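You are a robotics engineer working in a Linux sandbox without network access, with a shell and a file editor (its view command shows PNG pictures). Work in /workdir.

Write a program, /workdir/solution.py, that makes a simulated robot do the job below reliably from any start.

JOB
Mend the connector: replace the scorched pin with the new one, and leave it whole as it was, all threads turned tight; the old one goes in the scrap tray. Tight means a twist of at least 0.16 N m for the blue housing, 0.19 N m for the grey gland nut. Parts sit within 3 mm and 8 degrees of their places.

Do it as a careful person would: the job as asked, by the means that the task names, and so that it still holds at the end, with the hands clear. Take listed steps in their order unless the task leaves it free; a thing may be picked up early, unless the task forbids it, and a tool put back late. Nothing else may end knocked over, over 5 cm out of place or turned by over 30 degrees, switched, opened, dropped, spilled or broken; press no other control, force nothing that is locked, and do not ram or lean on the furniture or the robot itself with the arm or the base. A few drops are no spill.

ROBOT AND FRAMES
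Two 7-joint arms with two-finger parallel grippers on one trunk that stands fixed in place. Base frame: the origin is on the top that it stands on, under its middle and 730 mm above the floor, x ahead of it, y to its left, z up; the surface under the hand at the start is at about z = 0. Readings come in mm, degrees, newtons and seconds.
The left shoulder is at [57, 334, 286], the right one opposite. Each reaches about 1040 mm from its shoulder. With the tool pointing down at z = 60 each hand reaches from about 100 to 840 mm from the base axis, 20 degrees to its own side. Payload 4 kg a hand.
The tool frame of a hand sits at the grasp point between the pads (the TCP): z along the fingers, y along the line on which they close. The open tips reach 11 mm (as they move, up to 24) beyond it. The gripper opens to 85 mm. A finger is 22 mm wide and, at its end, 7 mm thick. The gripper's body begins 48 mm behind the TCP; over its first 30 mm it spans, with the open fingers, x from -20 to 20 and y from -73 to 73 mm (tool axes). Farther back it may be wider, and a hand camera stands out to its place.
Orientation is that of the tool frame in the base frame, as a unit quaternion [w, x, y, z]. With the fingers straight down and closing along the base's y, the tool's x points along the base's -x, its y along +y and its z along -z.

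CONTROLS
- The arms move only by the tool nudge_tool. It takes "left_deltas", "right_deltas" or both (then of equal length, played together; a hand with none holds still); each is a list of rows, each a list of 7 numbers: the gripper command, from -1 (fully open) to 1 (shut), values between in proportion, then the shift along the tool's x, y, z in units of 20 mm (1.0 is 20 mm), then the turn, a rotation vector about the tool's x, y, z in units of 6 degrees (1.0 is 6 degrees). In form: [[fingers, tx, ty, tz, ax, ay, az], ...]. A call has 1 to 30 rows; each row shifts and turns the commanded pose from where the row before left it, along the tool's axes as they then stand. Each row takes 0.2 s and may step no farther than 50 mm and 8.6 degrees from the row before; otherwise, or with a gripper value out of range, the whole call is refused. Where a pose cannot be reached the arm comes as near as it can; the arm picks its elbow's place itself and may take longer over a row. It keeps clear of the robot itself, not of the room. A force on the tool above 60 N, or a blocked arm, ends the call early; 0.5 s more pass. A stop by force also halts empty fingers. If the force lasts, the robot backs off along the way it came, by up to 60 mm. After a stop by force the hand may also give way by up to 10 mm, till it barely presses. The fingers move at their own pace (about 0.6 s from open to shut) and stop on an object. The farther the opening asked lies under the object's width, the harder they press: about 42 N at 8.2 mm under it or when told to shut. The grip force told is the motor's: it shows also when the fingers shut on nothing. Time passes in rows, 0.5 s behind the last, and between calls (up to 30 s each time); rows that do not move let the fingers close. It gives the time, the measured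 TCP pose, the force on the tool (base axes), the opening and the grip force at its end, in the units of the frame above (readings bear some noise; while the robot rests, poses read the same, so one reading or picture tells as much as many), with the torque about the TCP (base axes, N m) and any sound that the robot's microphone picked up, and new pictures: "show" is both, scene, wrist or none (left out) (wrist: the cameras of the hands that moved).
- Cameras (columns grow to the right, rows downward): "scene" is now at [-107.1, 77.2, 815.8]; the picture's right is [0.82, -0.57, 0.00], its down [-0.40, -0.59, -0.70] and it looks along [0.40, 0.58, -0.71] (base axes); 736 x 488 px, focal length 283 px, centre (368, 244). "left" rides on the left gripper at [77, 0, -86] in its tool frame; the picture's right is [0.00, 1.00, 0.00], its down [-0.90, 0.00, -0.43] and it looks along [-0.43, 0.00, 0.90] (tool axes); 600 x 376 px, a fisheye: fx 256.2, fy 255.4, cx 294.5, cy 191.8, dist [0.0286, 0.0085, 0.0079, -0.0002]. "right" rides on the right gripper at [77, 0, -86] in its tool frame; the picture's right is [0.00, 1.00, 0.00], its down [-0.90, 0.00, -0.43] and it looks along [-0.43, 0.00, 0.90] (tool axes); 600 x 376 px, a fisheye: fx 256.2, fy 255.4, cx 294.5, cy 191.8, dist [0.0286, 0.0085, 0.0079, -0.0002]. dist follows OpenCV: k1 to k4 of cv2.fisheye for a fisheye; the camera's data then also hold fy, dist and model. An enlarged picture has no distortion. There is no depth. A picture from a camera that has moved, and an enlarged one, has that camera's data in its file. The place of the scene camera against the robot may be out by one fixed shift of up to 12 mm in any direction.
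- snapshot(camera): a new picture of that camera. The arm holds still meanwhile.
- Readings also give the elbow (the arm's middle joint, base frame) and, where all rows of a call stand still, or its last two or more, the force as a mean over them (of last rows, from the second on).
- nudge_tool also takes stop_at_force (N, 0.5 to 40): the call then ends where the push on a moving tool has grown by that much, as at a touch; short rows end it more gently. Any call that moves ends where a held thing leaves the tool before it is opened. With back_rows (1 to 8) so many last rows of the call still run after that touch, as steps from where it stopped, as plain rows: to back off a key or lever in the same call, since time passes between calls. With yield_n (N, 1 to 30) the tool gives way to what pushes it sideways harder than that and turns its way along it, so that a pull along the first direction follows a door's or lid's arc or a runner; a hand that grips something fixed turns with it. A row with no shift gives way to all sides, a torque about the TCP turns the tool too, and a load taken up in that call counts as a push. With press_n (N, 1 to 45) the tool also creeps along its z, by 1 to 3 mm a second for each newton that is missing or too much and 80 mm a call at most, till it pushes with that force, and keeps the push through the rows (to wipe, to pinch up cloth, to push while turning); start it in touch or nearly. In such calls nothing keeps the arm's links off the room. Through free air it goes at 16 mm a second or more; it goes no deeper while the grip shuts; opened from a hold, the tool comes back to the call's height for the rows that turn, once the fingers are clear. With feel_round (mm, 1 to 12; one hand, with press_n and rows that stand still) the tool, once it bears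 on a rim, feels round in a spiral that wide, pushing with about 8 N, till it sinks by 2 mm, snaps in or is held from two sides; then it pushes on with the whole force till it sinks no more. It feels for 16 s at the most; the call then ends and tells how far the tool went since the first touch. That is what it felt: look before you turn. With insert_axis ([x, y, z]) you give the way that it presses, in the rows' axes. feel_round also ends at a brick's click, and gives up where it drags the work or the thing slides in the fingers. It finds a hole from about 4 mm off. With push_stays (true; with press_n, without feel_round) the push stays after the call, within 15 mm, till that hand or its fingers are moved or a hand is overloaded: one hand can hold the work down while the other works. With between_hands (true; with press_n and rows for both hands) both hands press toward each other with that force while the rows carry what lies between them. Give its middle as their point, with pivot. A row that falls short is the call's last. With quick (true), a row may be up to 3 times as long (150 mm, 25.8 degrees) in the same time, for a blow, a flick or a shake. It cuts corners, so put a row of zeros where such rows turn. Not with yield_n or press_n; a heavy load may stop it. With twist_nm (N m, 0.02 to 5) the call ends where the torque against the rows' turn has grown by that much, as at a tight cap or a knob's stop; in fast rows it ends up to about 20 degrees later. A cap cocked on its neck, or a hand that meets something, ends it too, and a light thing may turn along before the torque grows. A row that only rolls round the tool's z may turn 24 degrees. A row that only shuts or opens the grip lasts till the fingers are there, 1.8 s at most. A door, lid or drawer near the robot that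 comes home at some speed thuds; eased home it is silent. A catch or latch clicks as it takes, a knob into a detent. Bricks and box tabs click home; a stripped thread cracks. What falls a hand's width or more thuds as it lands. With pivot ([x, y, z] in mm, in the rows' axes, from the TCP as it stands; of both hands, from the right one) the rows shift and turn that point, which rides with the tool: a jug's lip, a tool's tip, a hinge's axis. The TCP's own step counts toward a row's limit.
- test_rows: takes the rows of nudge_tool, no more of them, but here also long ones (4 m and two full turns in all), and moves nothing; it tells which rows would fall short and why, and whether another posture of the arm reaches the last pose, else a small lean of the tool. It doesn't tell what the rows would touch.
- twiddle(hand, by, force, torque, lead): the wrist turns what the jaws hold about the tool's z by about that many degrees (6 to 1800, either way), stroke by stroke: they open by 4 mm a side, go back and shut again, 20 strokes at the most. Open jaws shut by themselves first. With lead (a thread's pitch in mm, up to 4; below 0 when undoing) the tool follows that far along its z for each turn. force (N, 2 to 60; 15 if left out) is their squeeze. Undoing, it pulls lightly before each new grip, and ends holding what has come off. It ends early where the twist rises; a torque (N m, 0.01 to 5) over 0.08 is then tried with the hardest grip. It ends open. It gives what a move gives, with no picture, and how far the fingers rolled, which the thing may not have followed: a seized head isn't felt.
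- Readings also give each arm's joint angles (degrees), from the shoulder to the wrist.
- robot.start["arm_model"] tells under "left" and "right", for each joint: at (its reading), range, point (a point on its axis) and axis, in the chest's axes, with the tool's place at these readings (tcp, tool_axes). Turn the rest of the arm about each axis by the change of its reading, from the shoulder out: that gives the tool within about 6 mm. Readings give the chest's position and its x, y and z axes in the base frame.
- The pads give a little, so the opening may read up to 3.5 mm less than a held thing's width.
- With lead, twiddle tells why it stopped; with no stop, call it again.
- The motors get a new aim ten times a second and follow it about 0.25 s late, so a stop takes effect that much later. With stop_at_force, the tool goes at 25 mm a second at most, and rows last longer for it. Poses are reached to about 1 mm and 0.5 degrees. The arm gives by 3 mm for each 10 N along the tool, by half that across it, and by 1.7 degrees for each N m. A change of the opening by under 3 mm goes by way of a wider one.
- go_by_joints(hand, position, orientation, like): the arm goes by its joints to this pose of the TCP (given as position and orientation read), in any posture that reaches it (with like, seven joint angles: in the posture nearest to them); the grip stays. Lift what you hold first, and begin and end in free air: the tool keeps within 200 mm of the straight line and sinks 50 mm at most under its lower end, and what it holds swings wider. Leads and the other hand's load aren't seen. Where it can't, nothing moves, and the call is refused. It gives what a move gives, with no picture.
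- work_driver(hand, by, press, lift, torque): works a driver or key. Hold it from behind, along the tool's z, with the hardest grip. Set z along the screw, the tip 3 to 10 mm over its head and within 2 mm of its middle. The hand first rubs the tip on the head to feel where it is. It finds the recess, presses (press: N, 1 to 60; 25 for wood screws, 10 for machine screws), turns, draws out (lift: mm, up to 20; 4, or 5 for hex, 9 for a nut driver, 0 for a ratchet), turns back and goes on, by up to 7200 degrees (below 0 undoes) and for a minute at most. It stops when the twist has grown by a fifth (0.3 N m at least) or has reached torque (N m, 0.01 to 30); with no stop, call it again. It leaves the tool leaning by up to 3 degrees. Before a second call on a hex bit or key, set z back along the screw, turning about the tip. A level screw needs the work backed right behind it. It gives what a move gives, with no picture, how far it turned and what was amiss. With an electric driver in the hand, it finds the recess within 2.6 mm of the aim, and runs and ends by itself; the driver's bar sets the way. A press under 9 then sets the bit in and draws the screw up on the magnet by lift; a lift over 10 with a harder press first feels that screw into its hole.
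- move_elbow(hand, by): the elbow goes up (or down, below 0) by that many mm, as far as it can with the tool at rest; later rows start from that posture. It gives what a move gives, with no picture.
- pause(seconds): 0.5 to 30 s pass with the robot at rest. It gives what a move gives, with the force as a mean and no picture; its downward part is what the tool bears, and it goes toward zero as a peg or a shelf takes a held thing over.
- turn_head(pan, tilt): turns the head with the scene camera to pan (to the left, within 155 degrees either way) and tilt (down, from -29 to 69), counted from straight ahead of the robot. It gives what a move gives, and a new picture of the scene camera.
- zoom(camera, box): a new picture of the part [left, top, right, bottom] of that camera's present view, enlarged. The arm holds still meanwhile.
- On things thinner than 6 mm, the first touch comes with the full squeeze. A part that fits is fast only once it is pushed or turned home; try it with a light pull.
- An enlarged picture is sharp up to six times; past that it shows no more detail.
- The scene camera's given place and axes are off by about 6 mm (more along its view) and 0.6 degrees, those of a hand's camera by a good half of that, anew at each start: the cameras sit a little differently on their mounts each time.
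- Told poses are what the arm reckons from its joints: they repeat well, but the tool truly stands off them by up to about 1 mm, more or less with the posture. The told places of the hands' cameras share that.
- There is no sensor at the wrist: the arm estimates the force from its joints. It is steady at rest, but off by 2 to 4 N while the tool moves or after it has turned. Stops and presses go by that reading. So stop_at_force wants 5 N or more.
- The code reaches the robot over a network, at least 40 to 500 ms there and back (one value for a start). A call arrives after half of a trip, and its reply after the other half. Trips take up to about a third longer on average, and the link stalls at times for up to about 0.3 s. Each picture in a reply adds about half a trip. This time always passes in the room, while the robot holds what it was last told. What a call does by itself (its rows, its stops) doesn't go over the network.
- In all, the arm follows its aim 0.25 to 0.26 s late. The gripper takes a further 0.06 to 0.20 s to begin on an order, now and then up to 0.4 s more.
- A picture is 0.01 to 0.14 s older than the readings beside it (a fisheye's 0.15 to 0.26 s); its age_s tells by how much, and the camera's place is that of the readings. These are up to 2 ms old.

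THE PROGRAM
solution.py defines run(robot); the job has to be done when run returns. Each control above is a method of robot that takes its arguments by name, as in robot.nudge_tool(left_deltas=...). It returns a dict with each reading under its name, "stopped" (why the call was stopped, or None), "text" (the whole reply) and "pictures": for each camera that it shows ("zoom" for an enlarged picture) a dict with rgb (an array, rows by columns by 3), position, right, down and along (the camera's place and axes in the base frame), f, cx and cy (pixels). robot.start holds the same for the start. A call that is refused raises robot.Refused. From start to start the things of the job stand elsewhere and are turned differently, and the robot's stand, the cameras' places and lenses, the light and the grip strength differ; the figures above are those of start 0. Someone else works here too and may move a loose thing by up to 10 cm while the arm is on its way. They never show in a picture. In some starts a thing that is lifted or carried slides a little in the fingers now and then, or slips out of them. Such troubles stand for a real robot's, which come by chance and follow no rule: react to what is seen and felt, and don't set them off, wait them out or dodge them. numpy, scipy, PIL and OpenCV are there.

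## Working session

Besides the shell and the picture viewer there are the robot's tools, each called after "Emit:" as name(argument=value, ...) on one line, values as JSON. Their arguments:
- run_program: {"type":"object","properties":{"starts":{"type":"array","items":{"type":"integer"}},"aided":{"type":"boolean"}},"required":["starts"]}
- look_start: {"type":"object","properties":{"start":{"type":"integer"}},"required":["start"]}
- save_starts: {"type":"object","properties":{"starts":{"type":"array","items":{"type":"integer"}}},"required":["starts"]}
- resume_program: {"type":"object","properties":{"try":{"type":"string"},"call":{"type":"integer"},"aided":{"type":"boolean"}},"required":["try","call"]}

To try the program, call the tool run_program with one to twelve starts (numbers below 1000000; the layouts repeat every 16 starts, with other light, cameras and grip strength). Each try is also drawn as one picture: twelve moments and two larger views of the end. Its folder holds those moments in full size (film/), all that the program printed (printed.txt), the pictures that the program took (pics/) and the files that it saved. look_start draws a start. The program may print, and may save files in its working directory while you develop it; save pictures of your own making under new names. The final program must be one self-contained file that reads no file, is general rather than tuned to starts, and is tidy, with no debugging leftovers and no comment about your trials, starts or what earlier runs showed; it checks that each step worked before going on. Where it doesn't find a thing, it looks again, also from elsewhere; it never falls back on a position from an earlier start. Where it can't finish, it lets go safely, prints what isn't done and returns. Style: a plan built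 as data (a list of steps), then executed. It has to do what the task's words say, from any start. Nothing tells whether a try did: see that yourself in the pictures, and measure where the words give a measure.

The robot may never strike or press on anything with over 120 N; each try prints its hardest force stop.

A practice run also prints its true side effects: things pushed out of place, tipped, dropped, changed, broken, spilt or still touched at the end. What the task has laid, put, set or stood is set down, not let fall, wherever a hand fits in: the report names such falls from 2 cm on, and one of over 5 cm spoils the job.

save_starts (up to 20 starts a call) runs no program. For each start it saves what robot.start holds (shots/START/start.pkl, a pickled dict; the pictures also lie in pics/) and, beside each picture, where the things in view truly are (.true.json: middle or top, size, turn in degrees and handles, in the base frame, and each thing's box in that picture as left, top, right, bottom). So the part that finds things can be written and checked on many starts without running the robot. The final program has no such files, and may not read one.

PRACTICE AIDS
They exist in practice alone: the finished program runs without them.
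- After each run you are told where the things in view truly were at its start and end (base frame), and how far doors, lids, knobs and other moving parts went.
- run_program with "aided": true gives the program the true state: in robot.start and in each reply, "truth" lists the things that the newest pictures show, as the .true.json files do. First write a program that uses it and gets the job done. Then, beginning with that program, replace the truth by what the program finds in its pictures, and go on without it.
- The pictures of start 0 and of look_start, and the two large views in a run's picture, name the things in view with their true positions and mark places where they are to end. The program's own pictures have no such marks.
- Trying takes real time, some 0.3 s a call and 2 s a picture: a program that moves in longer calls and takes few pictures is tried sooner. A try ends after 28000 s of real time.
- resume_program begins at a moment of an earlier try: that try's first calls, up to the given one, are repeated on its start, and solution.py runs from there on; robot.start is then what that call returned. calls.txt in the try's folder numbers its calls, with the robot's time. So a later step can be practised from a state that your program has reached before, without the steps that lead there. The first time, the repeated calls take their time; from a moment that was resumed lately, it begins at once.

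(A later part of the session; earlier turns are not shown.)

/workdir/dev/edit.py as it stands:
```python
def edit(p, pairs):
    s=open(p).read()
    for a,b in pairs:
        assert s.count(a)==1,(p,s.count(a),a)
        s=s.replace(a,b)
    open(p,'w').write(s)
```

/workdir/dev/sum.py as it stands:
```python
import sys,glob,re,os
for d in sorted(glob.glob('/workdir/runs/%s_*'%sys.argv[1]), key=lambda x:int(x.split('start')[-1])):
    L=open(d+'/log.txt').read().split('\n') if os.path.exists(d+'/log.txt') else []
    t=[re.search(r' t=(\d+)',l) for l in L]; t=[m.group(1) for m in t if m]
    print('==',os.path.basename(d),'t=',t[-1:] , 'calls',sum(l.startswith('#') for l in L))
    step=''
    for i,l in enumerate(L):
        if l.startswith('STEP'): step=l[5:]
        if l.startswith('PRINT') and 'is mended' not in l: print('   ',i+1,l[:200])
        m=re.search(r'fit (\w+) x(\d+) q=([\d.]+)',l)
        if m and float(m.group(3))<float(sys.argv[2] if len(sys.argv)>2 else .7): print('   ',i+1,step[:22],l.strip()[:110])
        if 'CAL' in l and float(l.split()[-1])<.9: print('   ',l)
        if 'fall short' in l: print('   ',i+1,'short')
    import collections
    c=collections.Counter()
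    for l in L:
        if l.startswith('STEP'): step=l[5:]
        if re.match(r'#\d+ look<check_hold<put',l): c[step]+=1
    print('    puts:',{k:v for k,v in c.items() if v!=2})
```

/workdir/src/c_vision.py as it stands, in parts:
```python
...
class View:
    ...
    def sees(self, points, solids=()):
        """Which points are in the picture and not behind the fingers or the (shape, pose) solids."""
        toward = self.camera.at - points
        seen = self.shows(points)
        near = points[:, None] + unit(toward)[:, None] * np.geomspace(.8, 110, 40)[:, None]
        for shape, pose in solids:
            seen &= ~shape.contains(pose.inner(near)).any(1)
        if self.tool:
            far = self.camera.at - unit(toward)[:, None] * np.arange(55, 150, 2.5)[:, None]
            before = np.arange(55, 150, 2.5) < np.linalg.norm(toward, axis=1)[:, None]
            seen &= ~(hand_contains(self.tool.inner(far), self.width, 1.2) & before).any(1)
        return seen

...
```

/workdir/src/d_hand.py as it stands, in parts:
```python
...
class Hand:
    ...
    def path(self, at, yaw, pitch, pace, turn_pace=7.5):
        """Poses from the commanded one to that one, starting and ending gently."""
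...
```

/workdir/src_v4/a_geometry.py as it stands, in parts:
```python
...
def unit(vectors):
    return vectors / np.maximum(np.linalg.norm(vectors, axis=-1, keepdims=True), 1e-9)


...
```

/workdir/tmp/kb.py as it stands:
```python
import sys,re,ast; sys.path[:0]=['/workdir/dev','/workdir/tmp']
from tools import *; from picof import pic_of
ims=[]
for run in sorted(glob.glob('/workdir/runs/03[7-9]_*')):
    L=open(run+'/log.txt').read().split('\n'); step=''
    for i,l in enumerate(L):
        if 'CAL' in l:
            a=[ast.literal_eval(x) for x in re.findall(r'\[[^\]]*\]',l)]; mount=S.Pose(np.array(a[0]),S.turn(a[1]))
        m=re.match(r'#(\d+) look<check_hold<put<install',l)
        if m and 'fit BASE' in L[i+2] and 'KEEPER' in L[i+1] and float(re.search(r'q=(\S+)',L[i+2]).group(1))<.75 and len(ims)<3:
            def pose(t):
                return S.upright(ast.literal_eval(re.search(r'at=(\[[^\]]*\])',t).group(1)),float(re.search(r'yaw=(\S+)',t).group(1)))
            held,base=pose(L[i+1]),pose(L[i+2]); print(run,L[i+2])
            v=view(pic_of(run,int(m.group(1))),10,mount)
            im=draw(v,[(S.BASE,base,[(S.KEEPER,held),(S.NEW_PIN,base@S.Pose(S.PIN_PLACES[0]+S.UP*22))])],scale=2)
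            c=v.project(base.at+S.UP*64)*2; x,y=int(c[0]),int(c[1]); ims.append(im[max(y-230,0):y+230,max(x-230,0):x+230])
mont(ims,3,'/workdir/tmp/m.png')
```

View /workdir/tmp/m.png

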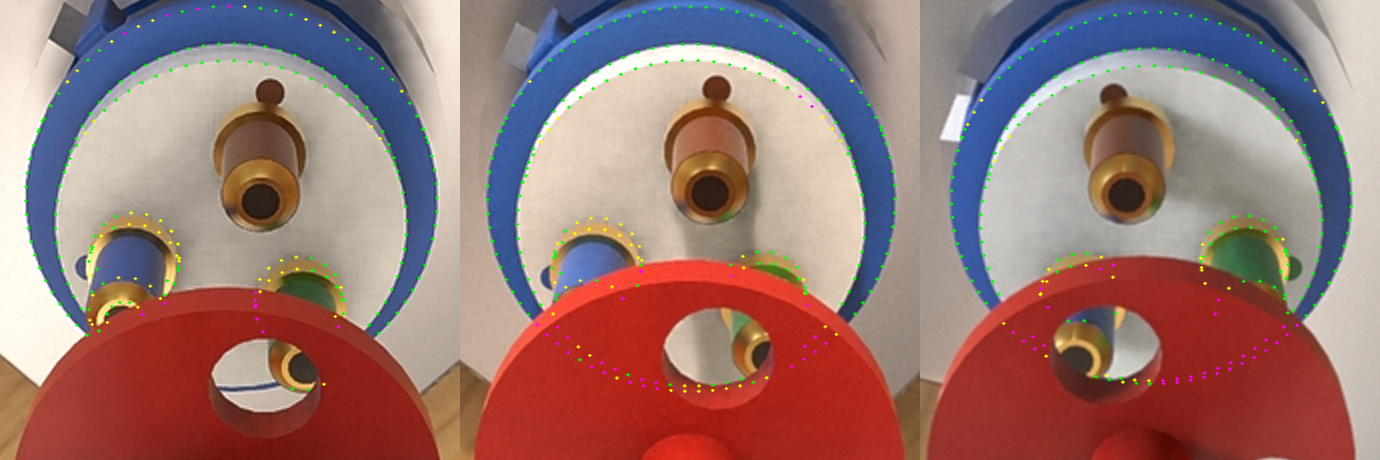

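```bash
cd /workdir && python3 - <<'EOF'
import sys; sys.path.insert(0,'dev')
from edit import edit
edit('src/c_vision.py',[
("""        near = points[:, None] + unit(toward)[:, None] * np.geomspace(.8, 110, 40)[:, None]
""","""        near = points[:, None] + unit(toward)[:, None] * np.r_[np.geomspace(.8, 28, 28), 32:130:4][:, None]
""")])
EOF
python3 tmp/kb.py >/dev/null; ./build.sh dev/wrap.py; awk 'length>120{print FILENAME": "FNR": "length": "$0}' src/*.py
```

```text
1628 solution.py
```

Emit:
run_program(starts=[42,43,44,45,46,47,48,49,50,51,52,53])

```text
start 42: the program ran to its end; ended at 537 s after 248 calls; force stops 0; side effects: none; picture: runs/040_start42/film.png
truly, at the start (base frame, mm): new pin middle [354.0, 424.0, 43.0], turned -135.0 degrees; black cord clamp middle [400.0, 548.0, 119.0], turned -135.0 degrees; blue shroud middle [399.0, 548.0, 49.0], turned -135.0 degrees; blue housing middle [400.0, 548.0, 105.0], turned -135.0 degrees; grey gland nut middle [400.0, 548.0, 143.0], turned -135.0 degrees; scrap top [251.0, 470.0, 14.0], turned -135.0 degrees; grey back box middle [346.0, 64.0, 13.0], turned -135.0 degrees; switch bar leaflet middle [513.0, -103.0, 133.0], turned -135.0 degrees; frame rest middle [410.0, 0.0, 5.0], turned -135.0 degrees; black grid middle [488.0, 78.0, 15.0], turned -135.0 degrees; white face plate middle [332.0, -78.0, 15.0], turned -135.0 degrees; red switch module middle [481.0, 184.0, 13.0], turned -135.0 degrees; cream dimmer knob middle [247.0, -71.0, 8.0], turned -135.0 degrees; steel holder middle [400.0, 548.0, 28.0], turned -135.0 degrees; grey dimmer module middle [428.0, 237.0, 14.0], turned -135.0 degrees; red rocker middle [209.0, -32.0, 6.0], turned -135.0 degrees
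truly, at the end (base frame, mm): new pin middle [404.0, 561.0, 63.0], turned -140.0 degrees; blue pin middle [387.0, 547.0, 63.0], turned -140.0 degrees; green pin middle [408.0, 539.0, 63.0], turned -140.0 degrees; black cord clamp middle [401.0, 549.0, 119.0], turned -139.0 degrees; blue shroud middle [399.0, 549.0, 49.0], turned -140.0 degrees; blue housing middle [400.0, 549.0, 105.0], turned 150.0 degrees; grey gland nut middle [400.0, 549.0, 143.0], turned 150.0 degrees; scorched pin middle [252.0, 474.0, 19.0], turned 148.0 degrees; scrap top [251.0, 470.0, 14.0], turned -135.0 degrees; steel holder middle [400.0, 549.0, 28.0], turned -140.0 degrees; grey back box middle [346.0, 64.0, 13.0], turned -135.0 degrees; repair work board middle [400.0, 548.0, 20.0], turned -135.0 degrees; switch bar leaflet middle [513.0, -103.0, 133.0], turned -135.0 degrees; frame rest middle [410.0, 0.0, 5.0], turned -135.0 degrees; black grid middle [488.0, 78.0, 15.0], turned -135.0 degrees; white face plate middle [332.0, -78.0, 15.0], turned -135.0 degrees
The connector is mended and the scorched pin lies in the scrap tray.

start 43: the program ran to its end; ended at 520 s after 271 calls; force stops 0; side effects: none; picture: runs/040_start43/film.png
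truly, at the start (base frame, mm): new pin middle [354.0, 424.0, 43.0], turned -135.0 degrees; black cord clamp middle [400.0, 548.0, 119.0], turned -135.0 degrees; blue shroud middle [399.0, 548.0, 49.0], turned -135.0 degrees; blue housing middle [400.0, 548.0, 105.0], turned -135.0 degrees; grey gland nut middle [400.0, 548.0, 143.0], turned -135.0 degrees; scrap top [251.0, 470.0, 14.0], turned -135.0 degrees; steel holder middle [400.0, 548.0, 28.0], turned -135.0 degrees; repair work board middle [400.0, 548.0, 20.0], turned -135.0 degrees; switch bar leaflet middle [513.0, -103.0, 133.0], turned -135.0 degrees; frame rest middle [410.0, 0.0, 5.0], turned -135.0 degrees; grey back box middle [346.0, 64.0, 13.0], turned -135.0 degrees; white face plate middle [332.0, -78.0, 15.0], turned -135.0 degrees; black grid middle [488.0, 78.0, 15.0], turned -135.0 degrees; black skirt ring middle [509.0, 431.0, 14.0], turned -135.0 degrees; scrap tray middle [251.0, 470.0, 21.0], turned -135.0 degrees; cream dimmer knob middle [247.0, -71.0, 8.0], turned -135.0 degrees
truly, at the end (base frame, mm): new pin middle [403.0, 561.0, 63.0], turned -123.0 degrees; blue pin middle [387.0, 546.0, 63.0], turned -138.0 degrees; green pin middle [407.0, 539.0, 63.0], turned -136.0 degrees; black cord clamp middle [399.0, 548.0, 119.0], turned -136.0 degrees; blue shroud middle [399.0, 549.0, 49.0], turned -138.0 degrees; blue housing middle [399.0, 548.0, 105.0], turned 148.0 degrees; grey gland nut middle [399.0, 548.0, 143.0], turned 148.0 degrees; scorched pin middle [247.0, 474.0, 19.0], turned 144.0 degrees; scrap top [251.0, 470.0, 14.0], turned -135.0 degrees; steel holder middle [399.0, 548.0, 28.0], turned -138.0 degrees; repair work board middle [399.0, 548.0, 20.0],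 turned -135.0 degrees; switch bar leaflet middle [513.0, -103.0, 133.0], turned -135.0 degrees; black skirt ring middle [509.0, 431.0, 14.0], turned -135.0 degrees; scrap tray middle [251.0, 470.0, 21.0], turned -135.0 degrees; brass lamp shell middle [460.0, 382.0, 13.0], turned -135.0 degrees; frame rest middle [410.0, 0.0, 5.0], turned -135.0 degrees
The connector is mended and the scorched pin lies in the scrap tray.

start 44: the program ran to its end; ended at 497 s after 261 calls; force stops 0; side effects: none; picture: runs/040_start44/film.png
truly, at the start (base frame, mm): new pin middle [354.0, 424.0, 43.0], turned -135.0 degrees; blue shroud middle [399.0, 548.0, 49.0], turned -135.0 degrees; blue housing middle [400.0, 548.0, 105.0], turned -135.0 degrees; grey gland nut middle [400.0, 548.0, 143.0], turned -135.0 degrees; scrap top [251.0, 470.0, 14.0], turned -135.0 degrees; grey back box middle [346.0, 64.0, 13.0], turned -135.0 degrees; frame rest middle [410.0, 0.0, 5.0], turned -135.0 degrees; switch bar leaflet middle [513.0, -103.0, 133.0], turned -135.0 degrees; black grid middle [488.0, 78.0, 15.0], turned -135.0 degrees; white face plate middle [332.0, -78.0, 15.0], turned -135.0 degrees; red switch module middle [481.0, 184.0, 13.0], turned -135.0 degrees; grey dimmer module middle [428.0, 237.0, 14.0], turned -135.0 degrees; cream dimmer knob middle [247.0, -71.0, 8.0], turned -135.0 degrees; red rocker middle [209.0, -32.0, 6.0], turned -135.0 degrees; white outlet module middle [523.0, 226.0, 11.0], turned -135.0 degrees; white outlet module middle [375.0, 290.0, 11.0], turned -135.0 degrees
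truly, at the end (base frame, mm): new pin middle [404.0, 561.0, 63.0], turned -142.0 degrees; blue pin middle [387.0, 546.0, 63.0], turned -135.0 degrees; green pin middle [408.0, 539.0, 63.0], turned -136.0 degrees; black cord clamp middle [400.0, 549.0, 119.0], turned -136.0 degrees; blue shroud middle [399.0, 549.0, 49.0], turned -137.0 degrees; blue housing middle [399.0, 549.0, 105.0], turned 153.0 degrees; grey gland nut middle [399.0, 549.0, 143.0], turned 153.0 degrees; scorched pin middle [253.0, 473.0, 19.0], turned 147.0 degrees; scrap top [251.0, 470.0, 14.0], turned -135.0 degrees; steel holder middle [399.0, 549.0, 28.0], turned -137.0 degrees; grey back box middle [346.0, 64.0, 13.0], turned -135.0 degrees; repair work board middle [400.0, 548.0, 20.0], turned -135.0 degrees; frame rest middle [410.0, 0.0, 5.0], turned -135.0 degrees; switch bar leaflet middle [513.0, -103.0, 133.0], turned -135.0 degrees; black grid middle [488.0, 78.0, 15.0], turned -135.0 degrees; white face plate middle [332.0, -78.0, 15.0], turned -135.0 degrees
The connector is mended and the scorched pin lies in the scrap tray.

start 45: the program ran to its end; ended at 628 s after 307 calls; force stops 0; side effects: none; picture: runs/040_start45/film.png
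truly, at the start (base frame, mm): new pin middle [354.0, 424.0, 43.0], turned -135.0 degrees; blue shroud middle [399.0, 548.0, 49.0], turned -135.0 degrees; blue housing middle [400.0, 548.0, 105.0], turned -135.0 degrees; grey gland nut middle [400.0, 548.0, 143.0], turned -135.0 degrees; scrap top [258.0, 445.0, 14.0], turned 47.0 degrees; switch bar leaflet middle [513.0, -103.0, 133.0], turned -135.0 degrees; grey back box middle [346.0, 64.0, 13.0], turned -135.0 degrees; frame rest middle [410.0, 0.0, 5.0], turned -135.0 degrees; white face plate middle [332.0, -78.0, 15.0], turned -135.0 degrees; black grid middle [488.0, 78.0, 15.0], turned -135.0 degrees; brass lamp shell middle [460.0, 382.0, 13.0], turned -135.0 degrees; black skirt ring middle [509.0, 431.0, 14.0], turned -135.0 degrees; blue switch module middle [417.0, 332.0, 13.0], turned -135.0 degrees; steel holder middle [400.0, 548.0, 28.0], turned -135.0 degrees; repair work board middle [400.0, 548.0, 20.0], turned -135.0 degrees; white outlet module middle [375.0, 290.0, 11.0], turned -135.0 degrees
truly, at the end (base frame, mm): new pin middle [403.0, 562.0, 63.0], turned -139.0 degrees; blue pin middle [386.0, 547.0, 63.0], turned -138.0 degrees; green pin middle [407.0, 540.0, 63.0], turned -137.0 degrees; red pin keeper middle [399.0, 550.0, 92.0], turned -138.0 degrees; black cord clamp middle [399.0, 550.0, 119.0], turned -137.0 degrees; blue shroud middle [399.0, 549.0, 49.0], turned -138.0 degrees; blue housing middle [399.0, 549.0, 105.0], turned 129.0 degrees; grey gland nut middle [399.0, 549.0, 143.0], turned 129.0 degrees; scorched pin middle [255.0, 446.0, 19.0], turned 156.0 degrees; scrap top [258.0, 445.0, 14.0], turned 47.0 degrees; steel holder middle [399.0, 549.0, 28.0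], turned -138.0 degrees; repair work board middle [399.0, 548.0, 20.0], turned -135.0 degrees; black skirt ring middle [509.0, 431.0, 14.0], turned -135.0 degrees; scrap tray middle [258.0, 445.0, 21.0], turned 47.0 degrees; brass lamp shell middle [460.0, 382.0, 13.0], turned -135.0 degrees; switch bar leaflet middle [513.0, -103.0, 133.0], turned -135.0 degrees
screw the housing tight: the housing has not gone home on its thread
The connector is mended and the scorched pin lies in the scrap tray.

start 46: the program ran to its end; ended at 575 s after 262 calls; force stops 0; side effects: none; picture: runs/040_start46/film.png
truly, at the start (base frame, mm): new pin middle [389.0, 460.0, 43.0], turned -135.0 degrees; black cord clamp middle [435.0, 583.0, 119.0], turned -135.0 degrees; blue shroud middle [435.0, 583.0, 49.0], turned -135.0 degrees; blue housing middle [435.0, 583.0, 105.0], turned -135.0 degrees; grey gland nut middle [435.0, 583.0, 143.0], turned -135.0 degrees; scrap top [286.0, 506.0, 14.0], turned -135.0 degrees; switch bar leaflet middle [548.0, -68.0, 133.0], turned -135.0 degrees; white face plate middle [368.0, -43.0, 15.0], turned -135.0 degrees; grey back box middle [382.0, 99.0, 13.0], turned -135.0 degrees; frame rest middle [445.0, 35.0, 5.0], turned -135.0 degrees; cream dimmer knob middle [283.0, -35.0, 8.0], turned -135.0 degrees; red rocker middle [244.0, 3.0, 6.0], turned -135.0 degrees; orange lens middle [240.0, -78.0, 7.0], turned -135.0 degrees; black grid middle [523.0, 113.0, 15.0], turned -135.0 degrees; blue rocker middle [202.0, -39.0, 6.0], turned -135.0 degrees; blue terminal strip middle [173.0, 18.0, 8.0], turned -135.0 degrees
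truly, at the end (base frame, mm): new pin middle [440.0, 595.0, 63.0], turned -139.0 degrees; blue pin middle [423.0, 581.0, 63.0], turned -139.0 degrees; black cord clamp middle [436.0, 582.0, 119.0], turned -139.0 degrees; blue shroud middle [435.0, 584.0, 49.0], turned -139.0 degrees; blue housing middle [435.0, 583.0, 105.0], turned 152.0 degrees; grey gland nut middle [435.0, 583.0, 143.0], turned 152.0 degrees; scorched pin middle [287.0, 507.0, 19.0], turned 146.0 degrees; scrap top [286.0, 504.0, 14.0], turned -135.0 degrees; steel holder middle [435.0, 583.0, 28.0], turned -139.0 degrees; switch bar leaflet middle [548.0, -68.0, 133.0], turned -135.0 degrees; white face plate middle [368.0, -43.0, 15.0], turned -135.0 degrees; repair work board middle [435.0, 583.0, 20.0], turned -135.0 degrees; grey back box middle [382.0, 99.0, 13.0], turned -135.0 degrees; frame rest middle [445.0, 35.0, 5.0], turned -135.0 degrees; cream dimmer knob middle [283.0, -35.0, 8.0], turned -135.0 degrees; red rocker middle [244.0, 3.0, 6.0], turned -135.0 degrees
The connector is mended and the scorched pin lies in the scrap tray.

start 47: the program ran to its end; ended at 492 s after 253 calls; force stops 0; side effects: none; picture: runs/040_start47/film.png
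truly, at the start (base frame, mm): new pin middle [354.0, 424.0, 43.0], turned -135.0 degrees; black cord clamp middle [400.0, 548.0, 119.0], turned -135.0 degrees; blue shroud middle [399.0, 548.0, 49.0], turned -135.0 degrees; blue housing middle [400.0, 548.0, 105.0], turned -135.0 degrees; grey gland nut middle [400.0, 548.0, 143.0], turned -135.0 degrees; scrap top [251.0, 470.0, 14.0], turned -135.0 degrees; steel holder middle [400.0, 548.0, 28.0], turned -135.0 degrees; switch bar leaflet middle [513.0, -103.0, 133.0], turned -135.0 degrees; repair work board middle [400.0, 548.0, 20.0], turned -135.0 degrees; grey back box middle [346.0, 64.0, 13.0], turned -135.0 degrees; black skirt ring middle [509.0, 431.0, 14.0], turned -135.0 degrees; frame rest middle [410.0, 0.0, 5.0], turned -135.0 degrees; white face plate middle [332.0, -78.0, 15.0], turned -135.0 degrees; black grid middle [488.0, 78.0, 15.0], turned -135.0 degrees; brass lamp shell middle [460.0, 382.0, 13.0], turned -135.0 degrees; scrap tray middle [251.0, 470.0, 21.0], turned -135.0 degrees
truly, at the end (base frame, mm): new pin middle [403.0, 560.0, 63.0], turned -137.0 degrees; blue pin middle [386.0, 545.0, 63.0], turned -138.0 degrees; red pin keeper middle [399.0, 547.0, 92.0], turned -139.0 degrees; black cord clamp middle [399.0, 547.0, 119.0], turned -136.0 degrees; blue shroud middle [399.0, 548.0, 49.0], turned -137.0 degrees; blue housing middle [399.0, 548.0, 105.0], turned 153.0 degrees; grey gland nut middle [399.0, 548.0, 143.0], turned 153.0 degrees; scorched pin middle [253.0, 469.0, 19.0], turned 148.0 degrees; scrap top [251.0, 470.0, 14.0], turned -135.0 degrees; steel holder middle [399.0, 548.0, 28.0], turned -137.0 degrees; repair work board middle [399.0, 548.0, 20.0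], turned -135.0 degrees; black skirt ring middle [509.0, 431.0, 14.0], turned -135.0 degrees; scrap tray middle [251.0, 470.0, 21.0], turned -135.0 degrees; brass lamp shell middle [460.0, 382.0, 13.0], turned -135.0 degrees; switch bar leaflet middle [513.0, -103.0, 133.0], turned -135.0 degrees; blue switch module middle [417.0, 332.0, 13.0], turned -135.0 degrees
The connector is mended and the scorched pin lies in the scrap tray.

start 48: the program ran to its end; ended at 562 s after 253 calls; force stops 0; side effects: none; picture: runs/040_start48/film.png
truly, at the start (base frame, mm): new pin middle [354.0, 495.0, 43.0], turned -135.0 degrees; blue shroud middle [399.0, 619.0, 49.0], turned -135.0 degrees; blue housing middle [400.0, 619.0, 105.0], turned -135.0 degrees; grey gland nut middle [400.0, 619.0, 143.0], turned -135.0 degrees; scrap top [251.0, 541.0, 14.0], turned -135.0 degrees; switch bar leaflet middle [513.0, -32.0, 133.0], turned -135.0 degrees; white face plate middle [332.0, -7.0, 15.0], turned -135.0 degrees; frame rest middle [410.0, 71.0, 5.0], turned -135.0 degrees; grey back box middle [347.0, 134.0, 13.0], turned -135.0 degrees; black grid middle [488.0, 148.0, 15.0], turned -135.0 degrees; cream dimmer knob middle [247.0, 0.0, 8.0], turned -135.0 degrees; red rocker middle [209.0, 39.0, 6.0], turned -135.0 degrees; orange lens middle [205.0, -42.0, 7.0], turned -135.0 degrees; red switch module middle [481.0, 254.0, 13.0], turned -135.0 degrees; blue rocker middle [166.0, -4.0, 6.0], turned -135.0 degrees; blue terminal strip middle [138.0, 53.0, 8.0], turned -135.0 degrees
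truly, at the end (base frame, mm): new pin middle [403.0, 632.0, 63.0], turned -135.0 degrees; blue pin middle [387.0, 616.0, 63.0], turned -135.0 degrees; green pin middle [409.0, 610.0, 63.0], turned -135.0 degrees; white liner middle [400.0, 620.0, 98.0], turned -135.0 degrees; black cord clamp middle [400.0, 620.0, 119.0], turned -135.0 degrees; blue shroud middle [399.0, 619.0, 49.0], turned -135.0 degrees; blue housing middle [400.0, 619.0, 105.0], turned 157.0 degrees; grey gland nut middle [400.0, 619.0, 143.0], turned 157.0 degrees; scorched pin middle [252.0, 543.0, 19.0], turned 146.0 degrees; scrap top [251.0, 540.0, 14.0], turned -135.0 degrees; steel holder middle [400.0, 619.0, 28.0], turned -135.0 degrees; switch bar leaflet middle [513.0, -32.0, 133.0], turned -135.0 degrees; repair work board middle [400.0, 619.0, 20.0], turned -135.0 degrees; white face plate middle [332.0, -7.0, 15.0], turned -135.0 degrees; frame rest middle [410.0, 71.0, 5.0], turned -135.0 degrees; grey back box middle [347.0, 134.0, 13.0], turned -135.0 degrees
The connector is mended and the scorched pin lies in the scrap tray.

start 49: the program ran to its end; ended at 571 s after 275 calls; force stops 0; side effects: none; picture: runs/040_start49/film.png
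truly, at the start (base frame, mm): new pin middle [354.0, 424.0, 43.0], turned -135.0 degrees; red pin keeper middle [400.0, 548.0, 92.0], turned -135.0 degrees; blue shroud middle [399.0, 548.0, 49.0], turned -135.0 degrees; blue housing middle [400.0, 548.0, 105.0], turned -135.0 degrees; grey gland nut middle [400.0, 548.0, 143.0], turned -135.0 degrees; scrap top [251.0, 470.0, 14.0], turned -135.0 degrees; steel holder middle [400.0, 548.0, 28.0], turned -135.0 degrees; repair work board middle [400.0, 548.0, 20.0], turned -135.0 degrees; black skirt ring middle [509.0, 431.0, 14.0], turned -135.0 degrees; switch bar leaflet middle [513.0, -103.0, 133.0], turned -135.0 degrees; brass lamp shell middle [460.0, 382.0, 13.0], turned -135.0 degrees; grey back box middle [346.0, 64.0, 13.0], turned -135.0 degrees; black skirt ring middle [562.0, 378.0, 14.0], turned -135.0 degrees; black grid middle [488.0, 78.0, 15.0], turned -135.0 degrees; frame rest middle [410.0, 0.0, 5.0], turned -135.0 degrees; scrap tray middle [251.0, 470.0, 21.0], turned -135.0 degrees
truly, at the end (base frame, mm): new pin middle [403.0, 561.0, 63.0], turned -138.0 degrees; blue pin middle [386.0, 546.0, 63.0], turned -139.0 degrees; green pin middle [407.0, 539.0, 63.0], turned -137.0 degrees; red pin keeper middle [398.0, 549.0, 92.0], turned -138.0 degrees; black cord clamp middle [399.0, 550.0, 119.0], turned -138.0 degrees; blue shroud middle [399.0, 549.0, 49.0], turned -138.0 degrees; blue housing middle [399.0, 549.0, 105.0], turned 152.0 degrees; grey gland nut middle [399.0, 549.0, 143.0], turned 152.0 degrees; scorched pin middle [251.0, 473.0, 19.0], turned 159.0 degrees; scrap top [249.0, 469.0, 14.0], turned -135.0 degrees; steel holder middle [399.0, 549.0, 28.0], turned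 -138.0 degrees; repair work board middle [399.0, 548.0, 20.0], turned -135.0 degrees; black skirt ring middle [509.0, 431.0, 14.0], turned -135.0 degrees; scrap tray middle [249.0, 469.0, 21.0], turned -135.0 degrees; brass lamp shell middle [460.0, 382.0, 13.0], turned -135.0 degrees; blue switch module middle [417.0, 332.0, 13.0], turned -135.0 degrees
screw the housing tight: the twist does not rise
screw the housing tight: the twist does not rise
The connector is mended and the scorched pin lies in the scrap tray.

start 50: the program ran to its end; ended at 483 s after 253 calls; force stops 0; side effects: none; picture: runs/040_start50/film.png
truly, at the start (base frame, mm): new pin middle [354.0, 495.0, 43.0], turned -135.0 degrees; blue shroud middle [399.0, 619.0, 49.0], turned -135.0 degrees; blue housing middle [400.0, 619.0, 105.0], turned -135.0 degrees; grey gland nut middle [400.0, 619.0, 143.0], turned -135.0 degrees; scrap top [251.0, 541.0, 14.0], turned -135.0 degrees; switch bar leaflet middle [513.0, -32.0, 133.0], turned -135.0 degrees; white face plate middle [332.0, -7.0, 15.0], turned -135.0 degrees; frame rest middle [410.0, 71.0, 5.0], turned -135.0 degrees; cream dimmer knob middle [247.0, 0.0, 8.0], turned -135.0 degrees; grey back box middle [347.0, 134.0, 13.0], turned -135.0 degrees; steel holder middle [400.0, 619.0, 28.0], turned -135.0 degrees; brass lamp shell middle [460.0, 452.0, 13.0], turned -135.0 degrees; blue switch module middle [417.0, 403.0, 13.0], turned -135.0 degrees; black skirt ring middle [509.0, 502.0, 14.0], turned -135.0 degrees; black grid middle [488.0, 148.0, 15.0], turned -135.0 degrees; scrap tray middle [251.0, 541.0, 21.0], turned -135.0 degrees
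truly, at the end (base frame, mm): new pin middle [404.0, 632.0, 63.0], turned -136.0 degrees; black cord clamp middle [401.0, 620.0, 119.0], turned -136.0 degrees; blue shroud middle [400.0, 619.0, 49.0], turned -136.0 degrees; blue housing middle [400.0, 619.0, 105.0], turned 155.0 degrees; grey gland nut middle [400.0, 619.0, 143.0], turned 155.0 degrees; scorched pin middle [254.0, 545.0, 19.0], turned 151.0 degrees; scrap top [251.0, 539.0, 14.0], turned -135.0 degrees; steel holder middle [400.0, 619.0, 28.0], turned -136.0 degrees; repair work board middle [400.0, 618.0, 20.0], turned -135.0 degrees; black skirt ring middle [509.0, 502.0, 14.0], turned -135.0 degrees; scrap tray middle [251.0, 539.0, 21.0], turned -135.0 degrees; brass lamp shell middle [460.0, 452.0, 13.0], turned -135.0 degrees; switch bar leaflet middle [513.0, -32.0, 133.0], turned -135.0 degrees; blue switch module middle [417.0, 403.0, 13.0], turned -135.0 degrees; black skirt ring middle [562.0, 449.0, 14.0], turned -135.0 degrees; white face plate middle [332.0, -7.0, 15.0], turned -135.0 degrees
The connector is mended and the scorched pin lies in the scrap tray.

start 51: the program ran to its end; ended at 506 s after 258 calls; force stops 0; side effects: none; picture: runs/040_start51/film.png
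truly, at the start (base frame, mm): new pin middle [354.0, 424.0, 43.0], turned -135.0 degrees; blue shroud middle [399.0, 548.0, 49.0], turned -135.0 degrees; blue housing middle [400.0, 548.0, 105.0], turned -135.0 degrees; grey gland nut middle [400.0, 548.0, 143.0], turned -135.0 degrees; scrap top [251.0, 470.0, 14.0], turned -135.0 degrees; switch bar leaflet middle [513.0, -103.0, 133.0], turned -135.0 degrees; grey back box middle [346.0, 64.0, 13.0], turned -135.0 degrees; frame rest middle [410.0, 0.0, 5.0], turned -135.0 degrees; white face plate middle [332.0, -78.0, 15.0], turned -135.0 degrees; black grid middle [488.0, 78.0, 15.0], turned -135.0 degrees; cream dimmer knob middle [247.0, -71.0, 8.0], turned -135.0 degrees; red rocker middle [209.0, -32.0, 6.0], turned -135.0 degrees; red switch module middle [481.0, 184.0, 13.0], turned -135.0 degrees; steel holder middle [400.0, 548.0, 28.0], turned -135.0 degrees; orange lens middle [205.0, -113.0, 7.0], turned -135.0 degrees; repair work board middle [400.0, 548.0, 20.0], turned -135.0 degrees
truly, at the end (base frame, mm): new pin middle [403.0, 562.0, 63.0], turned -142.0 degrees; blue pin middle [386.0, 547.0, 63.0], turned -141.0 degrees; green pin middle [406.0, 540.0, 63.0], turned -141.0 degrees; black cord clamp middle [398.0, 551.0, 119.0], turned -140.0 degrees; blue shroud middle [398.0, 550.0, 49.0], turned -141.0 degrees; blue housing middle [399.0, 549.0, 105.0], turned 148.0 degrees; grey gland nut middle [399.0, 549.0, 143.0], turned 148.0 degrees; scorched pin middle [249.0, 473.0, 19.0], turned 147.0 degrees; scrap top [250.0, 469.0, 14.0], turned -135.0 degrees; steel holder middle [399.0, 549.0, 28.0], turned -141.0 degrees; repair work board middle [399.0, 549.0, 20.0], turned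 -135.0 degrees; switch bar leaflet middle [513.0, -103.0, 133.0], turned -135.0 degrees; grey back box middle [346.0, 64.0, 13.0], turned -135.0 degrees; frame rest middle [410.0, 0.0, 5.0], turned -135.0 degrees; white face plate middle [332.0, -78.0, 15.0], turned -135.0 degrees; black skirt ring middle [509.0, 431.0, 14.0], turned -135.0 degrees
The connector is mended and the scorched pin lies in the scrap tray.

start 52: the program ran to its end; ended at 539 s after 257 calls; force stops 0; side effects: none; picture: runs/040_start52/film.png
truly, at the start (base frame, mm): new pin middle [354.0, 424.0, 43.0], turned -135.0 degrees; black cord clamp middle [400.0, 548.0, 119.0], turned -135.0 degrees; blue shroud middle [399.0, 548.0, 49.0], turned -135.0 degrees; blue housing middle [400.0, 548.0, 105.0], turned -135.0 degrees; grey gland nut middle [400.0, 548.0, 143.0], turned -135.0 degrees; scrap top [251.0, 470.0, 14.0], turned -135.0 degrees; grey back box middle [346.0, 64.0, 13.0], turned -135.0 degrees; switch bar leaflet middle [513.0, -103.0, 133.0], turned -135.0 degrees; frame rest middle [410.0, 0.0, 5.0], turned -135.0 degrees; black grid middle [488.0, 78.0, 15.0], turned -135.0 degrees; white face plate middle [332.0, -78.0, 15.0], turned -135.0 degrees; red switch module middle [481.0, 184.0, 13.0], turned -135.0 degrees; cream dimmer knob middle [247.0, -71.0, 8.0], turned -135.0 degrees; grey dimmer module middle [428.0, 237.0, 14.0], turned -135.0 degrees; red rocker middle [209.0, -32.0, 6.0], turned -135.0 degrees; white outlet module middle [523.0, 226.0, 11.0], turned -135.0 degrees
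truly, at the end (base frame, mm): new pin middle [404.0, 561.0, 63.0], turned -139.0 degrees; blue pin middle [388.0, 546.0, 63.0], turned -139.0 degrees; green pin middle [409.0, 539.0, 63.0], turned -139.0 degrees; red pin keeper middle [400.0, 549.0, 92.0], turned -137.0 degrees; black cord clamp middle [401.0, 549.0, 119.0], turned -138.0 degrees; blue shroud middle [400.0, 548.0, 49.0], turned -139.0 degrees; blue housing middle [400.0, 548.0, 105.0], turned 152.0 degrees; grey gland nut middle [400.0, 548.0, 143.0], turned 152.0 degrees; scorched pin middle [253.0, 473.0, 19.0], turned 147.0 degrees; scrap top [251.0, 469.0, 14.0], turned -135.0 degrees; steel holder middle [400.0, 548.0, 28.0], turned -139.0 degrees; grey back box middle [346.0, 64.0, 13.0], turned -135.0 degrees; repair work board middle [400.0, 548.0, 20.0], turned -135.0 degrees; switch bar leaflet middle [513.0, -103.0, 133.0], turned -135.0 degrees; frame rest middle [410.0, 0.0, 5.0], turned -135.0 degrees; black grid middle [488.0, 78.0, 15.0], turned -135.0 degrees
The connector is mended and the scorched pin lies in the scrap tray.

start 53: the program ran to its end; ended at 1042 s after 689 calls; force stops 0; side effects: none; picture: runs/040_start53/film.png
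truly, at the start (base frame, mm): new pin middle [354.0, 424.0, 43.0], turned -135.0 degrees; black cord clamp middle [400.0, 548.0, 119.0], turned -135.0 degrees; blue shroud middle [399.0, 548.0, 49.0], turned -135.0 degrees; blue housing middle [400.0, 548.0, 105.0], turned -135.0 degrees; grey gland nut middle [400.0, 548.0, 143.0], turned -135.0 degrees; scrap top [251.0, 470.0, 14.0], turned -135.0 degrees; switch bar leaflet middle [513.0, -103.0, 133.0], turned -135.0 degrees; grey back box middle [346.0, 64.0, 13.0], turned -135.0 degrees; frame rest middle [410.0, 0.0, 5.0], turned -135.0 degrees; white face plate middle [332.0, -78.0, 15.0], turned -135.0 degrees; black grid middle [488.0, 78.0, 15.0], turned -135.0 degrees; cream dimmer knob middle [247.0, -71.0, 8.0], turned -135.0 degrees; black skirt ring middle [509.0, 431.0, 14.0], turned -135.0 degrees; steel holder middle [400.0, 548.0, 28.0], turned -135.0 degrees; red rocker middle [209.0, -32.0, 6.0], turned -135.0 degrees; brass lamp shell middle [460.0, 382.0, 13.0], turned -135.0 degrees
truly, at the end (base frame, mm): new pin middle [403.0, 561.0, 63.0], turned -135.0 degrees; blue pin middle [387.0, 546.0, 63.0], turned -135.0 degrees; green pin middle [408.0, 540.0, 63.0], turned -136.0 degrees; red pin keeper middle [400.0, 549.0, 92.0], turned -136.0 degrees; black cord clamp middle [400.0, 550.0, 119.0], turned -135.0 degrees; blue shroud middle [399.0, 549.0, 49.0], turned -136.0 degrees; blue housing middle [400.0, 549.0, 105.0], turned 148.0 degrees; grey gland nut middle [400.0, 549.0, 143.0], turned 148.0 degrees; scorched pin middle [246.0, 475.0, 19.0], turned 142.0 degrees; scrap top [251.0, 470.0, 14.0], turned -135.0 degrees; switch bar leaflet middle [513.0, -103.0, 133.0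], turned -135.0 degrees; steel holder middle [400.0, 549.0, 28.0], turned -136.0 degrees; grey back box middle [346.0, 64.0, 13.0], turned -135.0 degrees; frame rest middle [410.0, 0.0, 5.0], turned -135.0 degrees; repair work board middle [400.0, 548.0, 20.0], turned -135.0 degrees; white face plate middle [332.0, -78.0, 15.0], turned -135.0 degrees
put back the pin keeper: the keeper does not go in
put back the pin keeper: the keeper does not go in
put back the pin keeper: the keeper does not go in
put back the pin keeper: the keeper does not go in
put back the pin keeper: the keeper does not go in
The connector is mended and the scorched pin lies in the scrap tray.
```

```bash
cd /workdir && ls && wc -l src/*.py && python3 dev/sum.py 040 q | tail -40
```

```text
build.sh
dev
pics
runs
shots
solution.py
src
src_v1
src_v2
src_v3
src_v4
start0
tmp
   93 src/a_geometry.py
  100 src/b_shapes.py
  316 src/c_vision.py
  148 src/d_hand.py
  896 src/e_job.py
 1553 total
== 040_start42 t= ['537'] calls 248Traceback (most recent call last):
  File "/workdir/dev/sum.py", line 11, in <module>
    if m and float(m.group(3))<float(sys.argv[2] if len(sys.argv)>2 else .7): print('   ',i+1,step[:22],l.strip()[:110])
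                               ~~~~~^^^^^^^^^^^^^^^^^^^^^^^^^^^^^^^^^^^^^^^^
ValueError: could not convert string to float: 'q'
```

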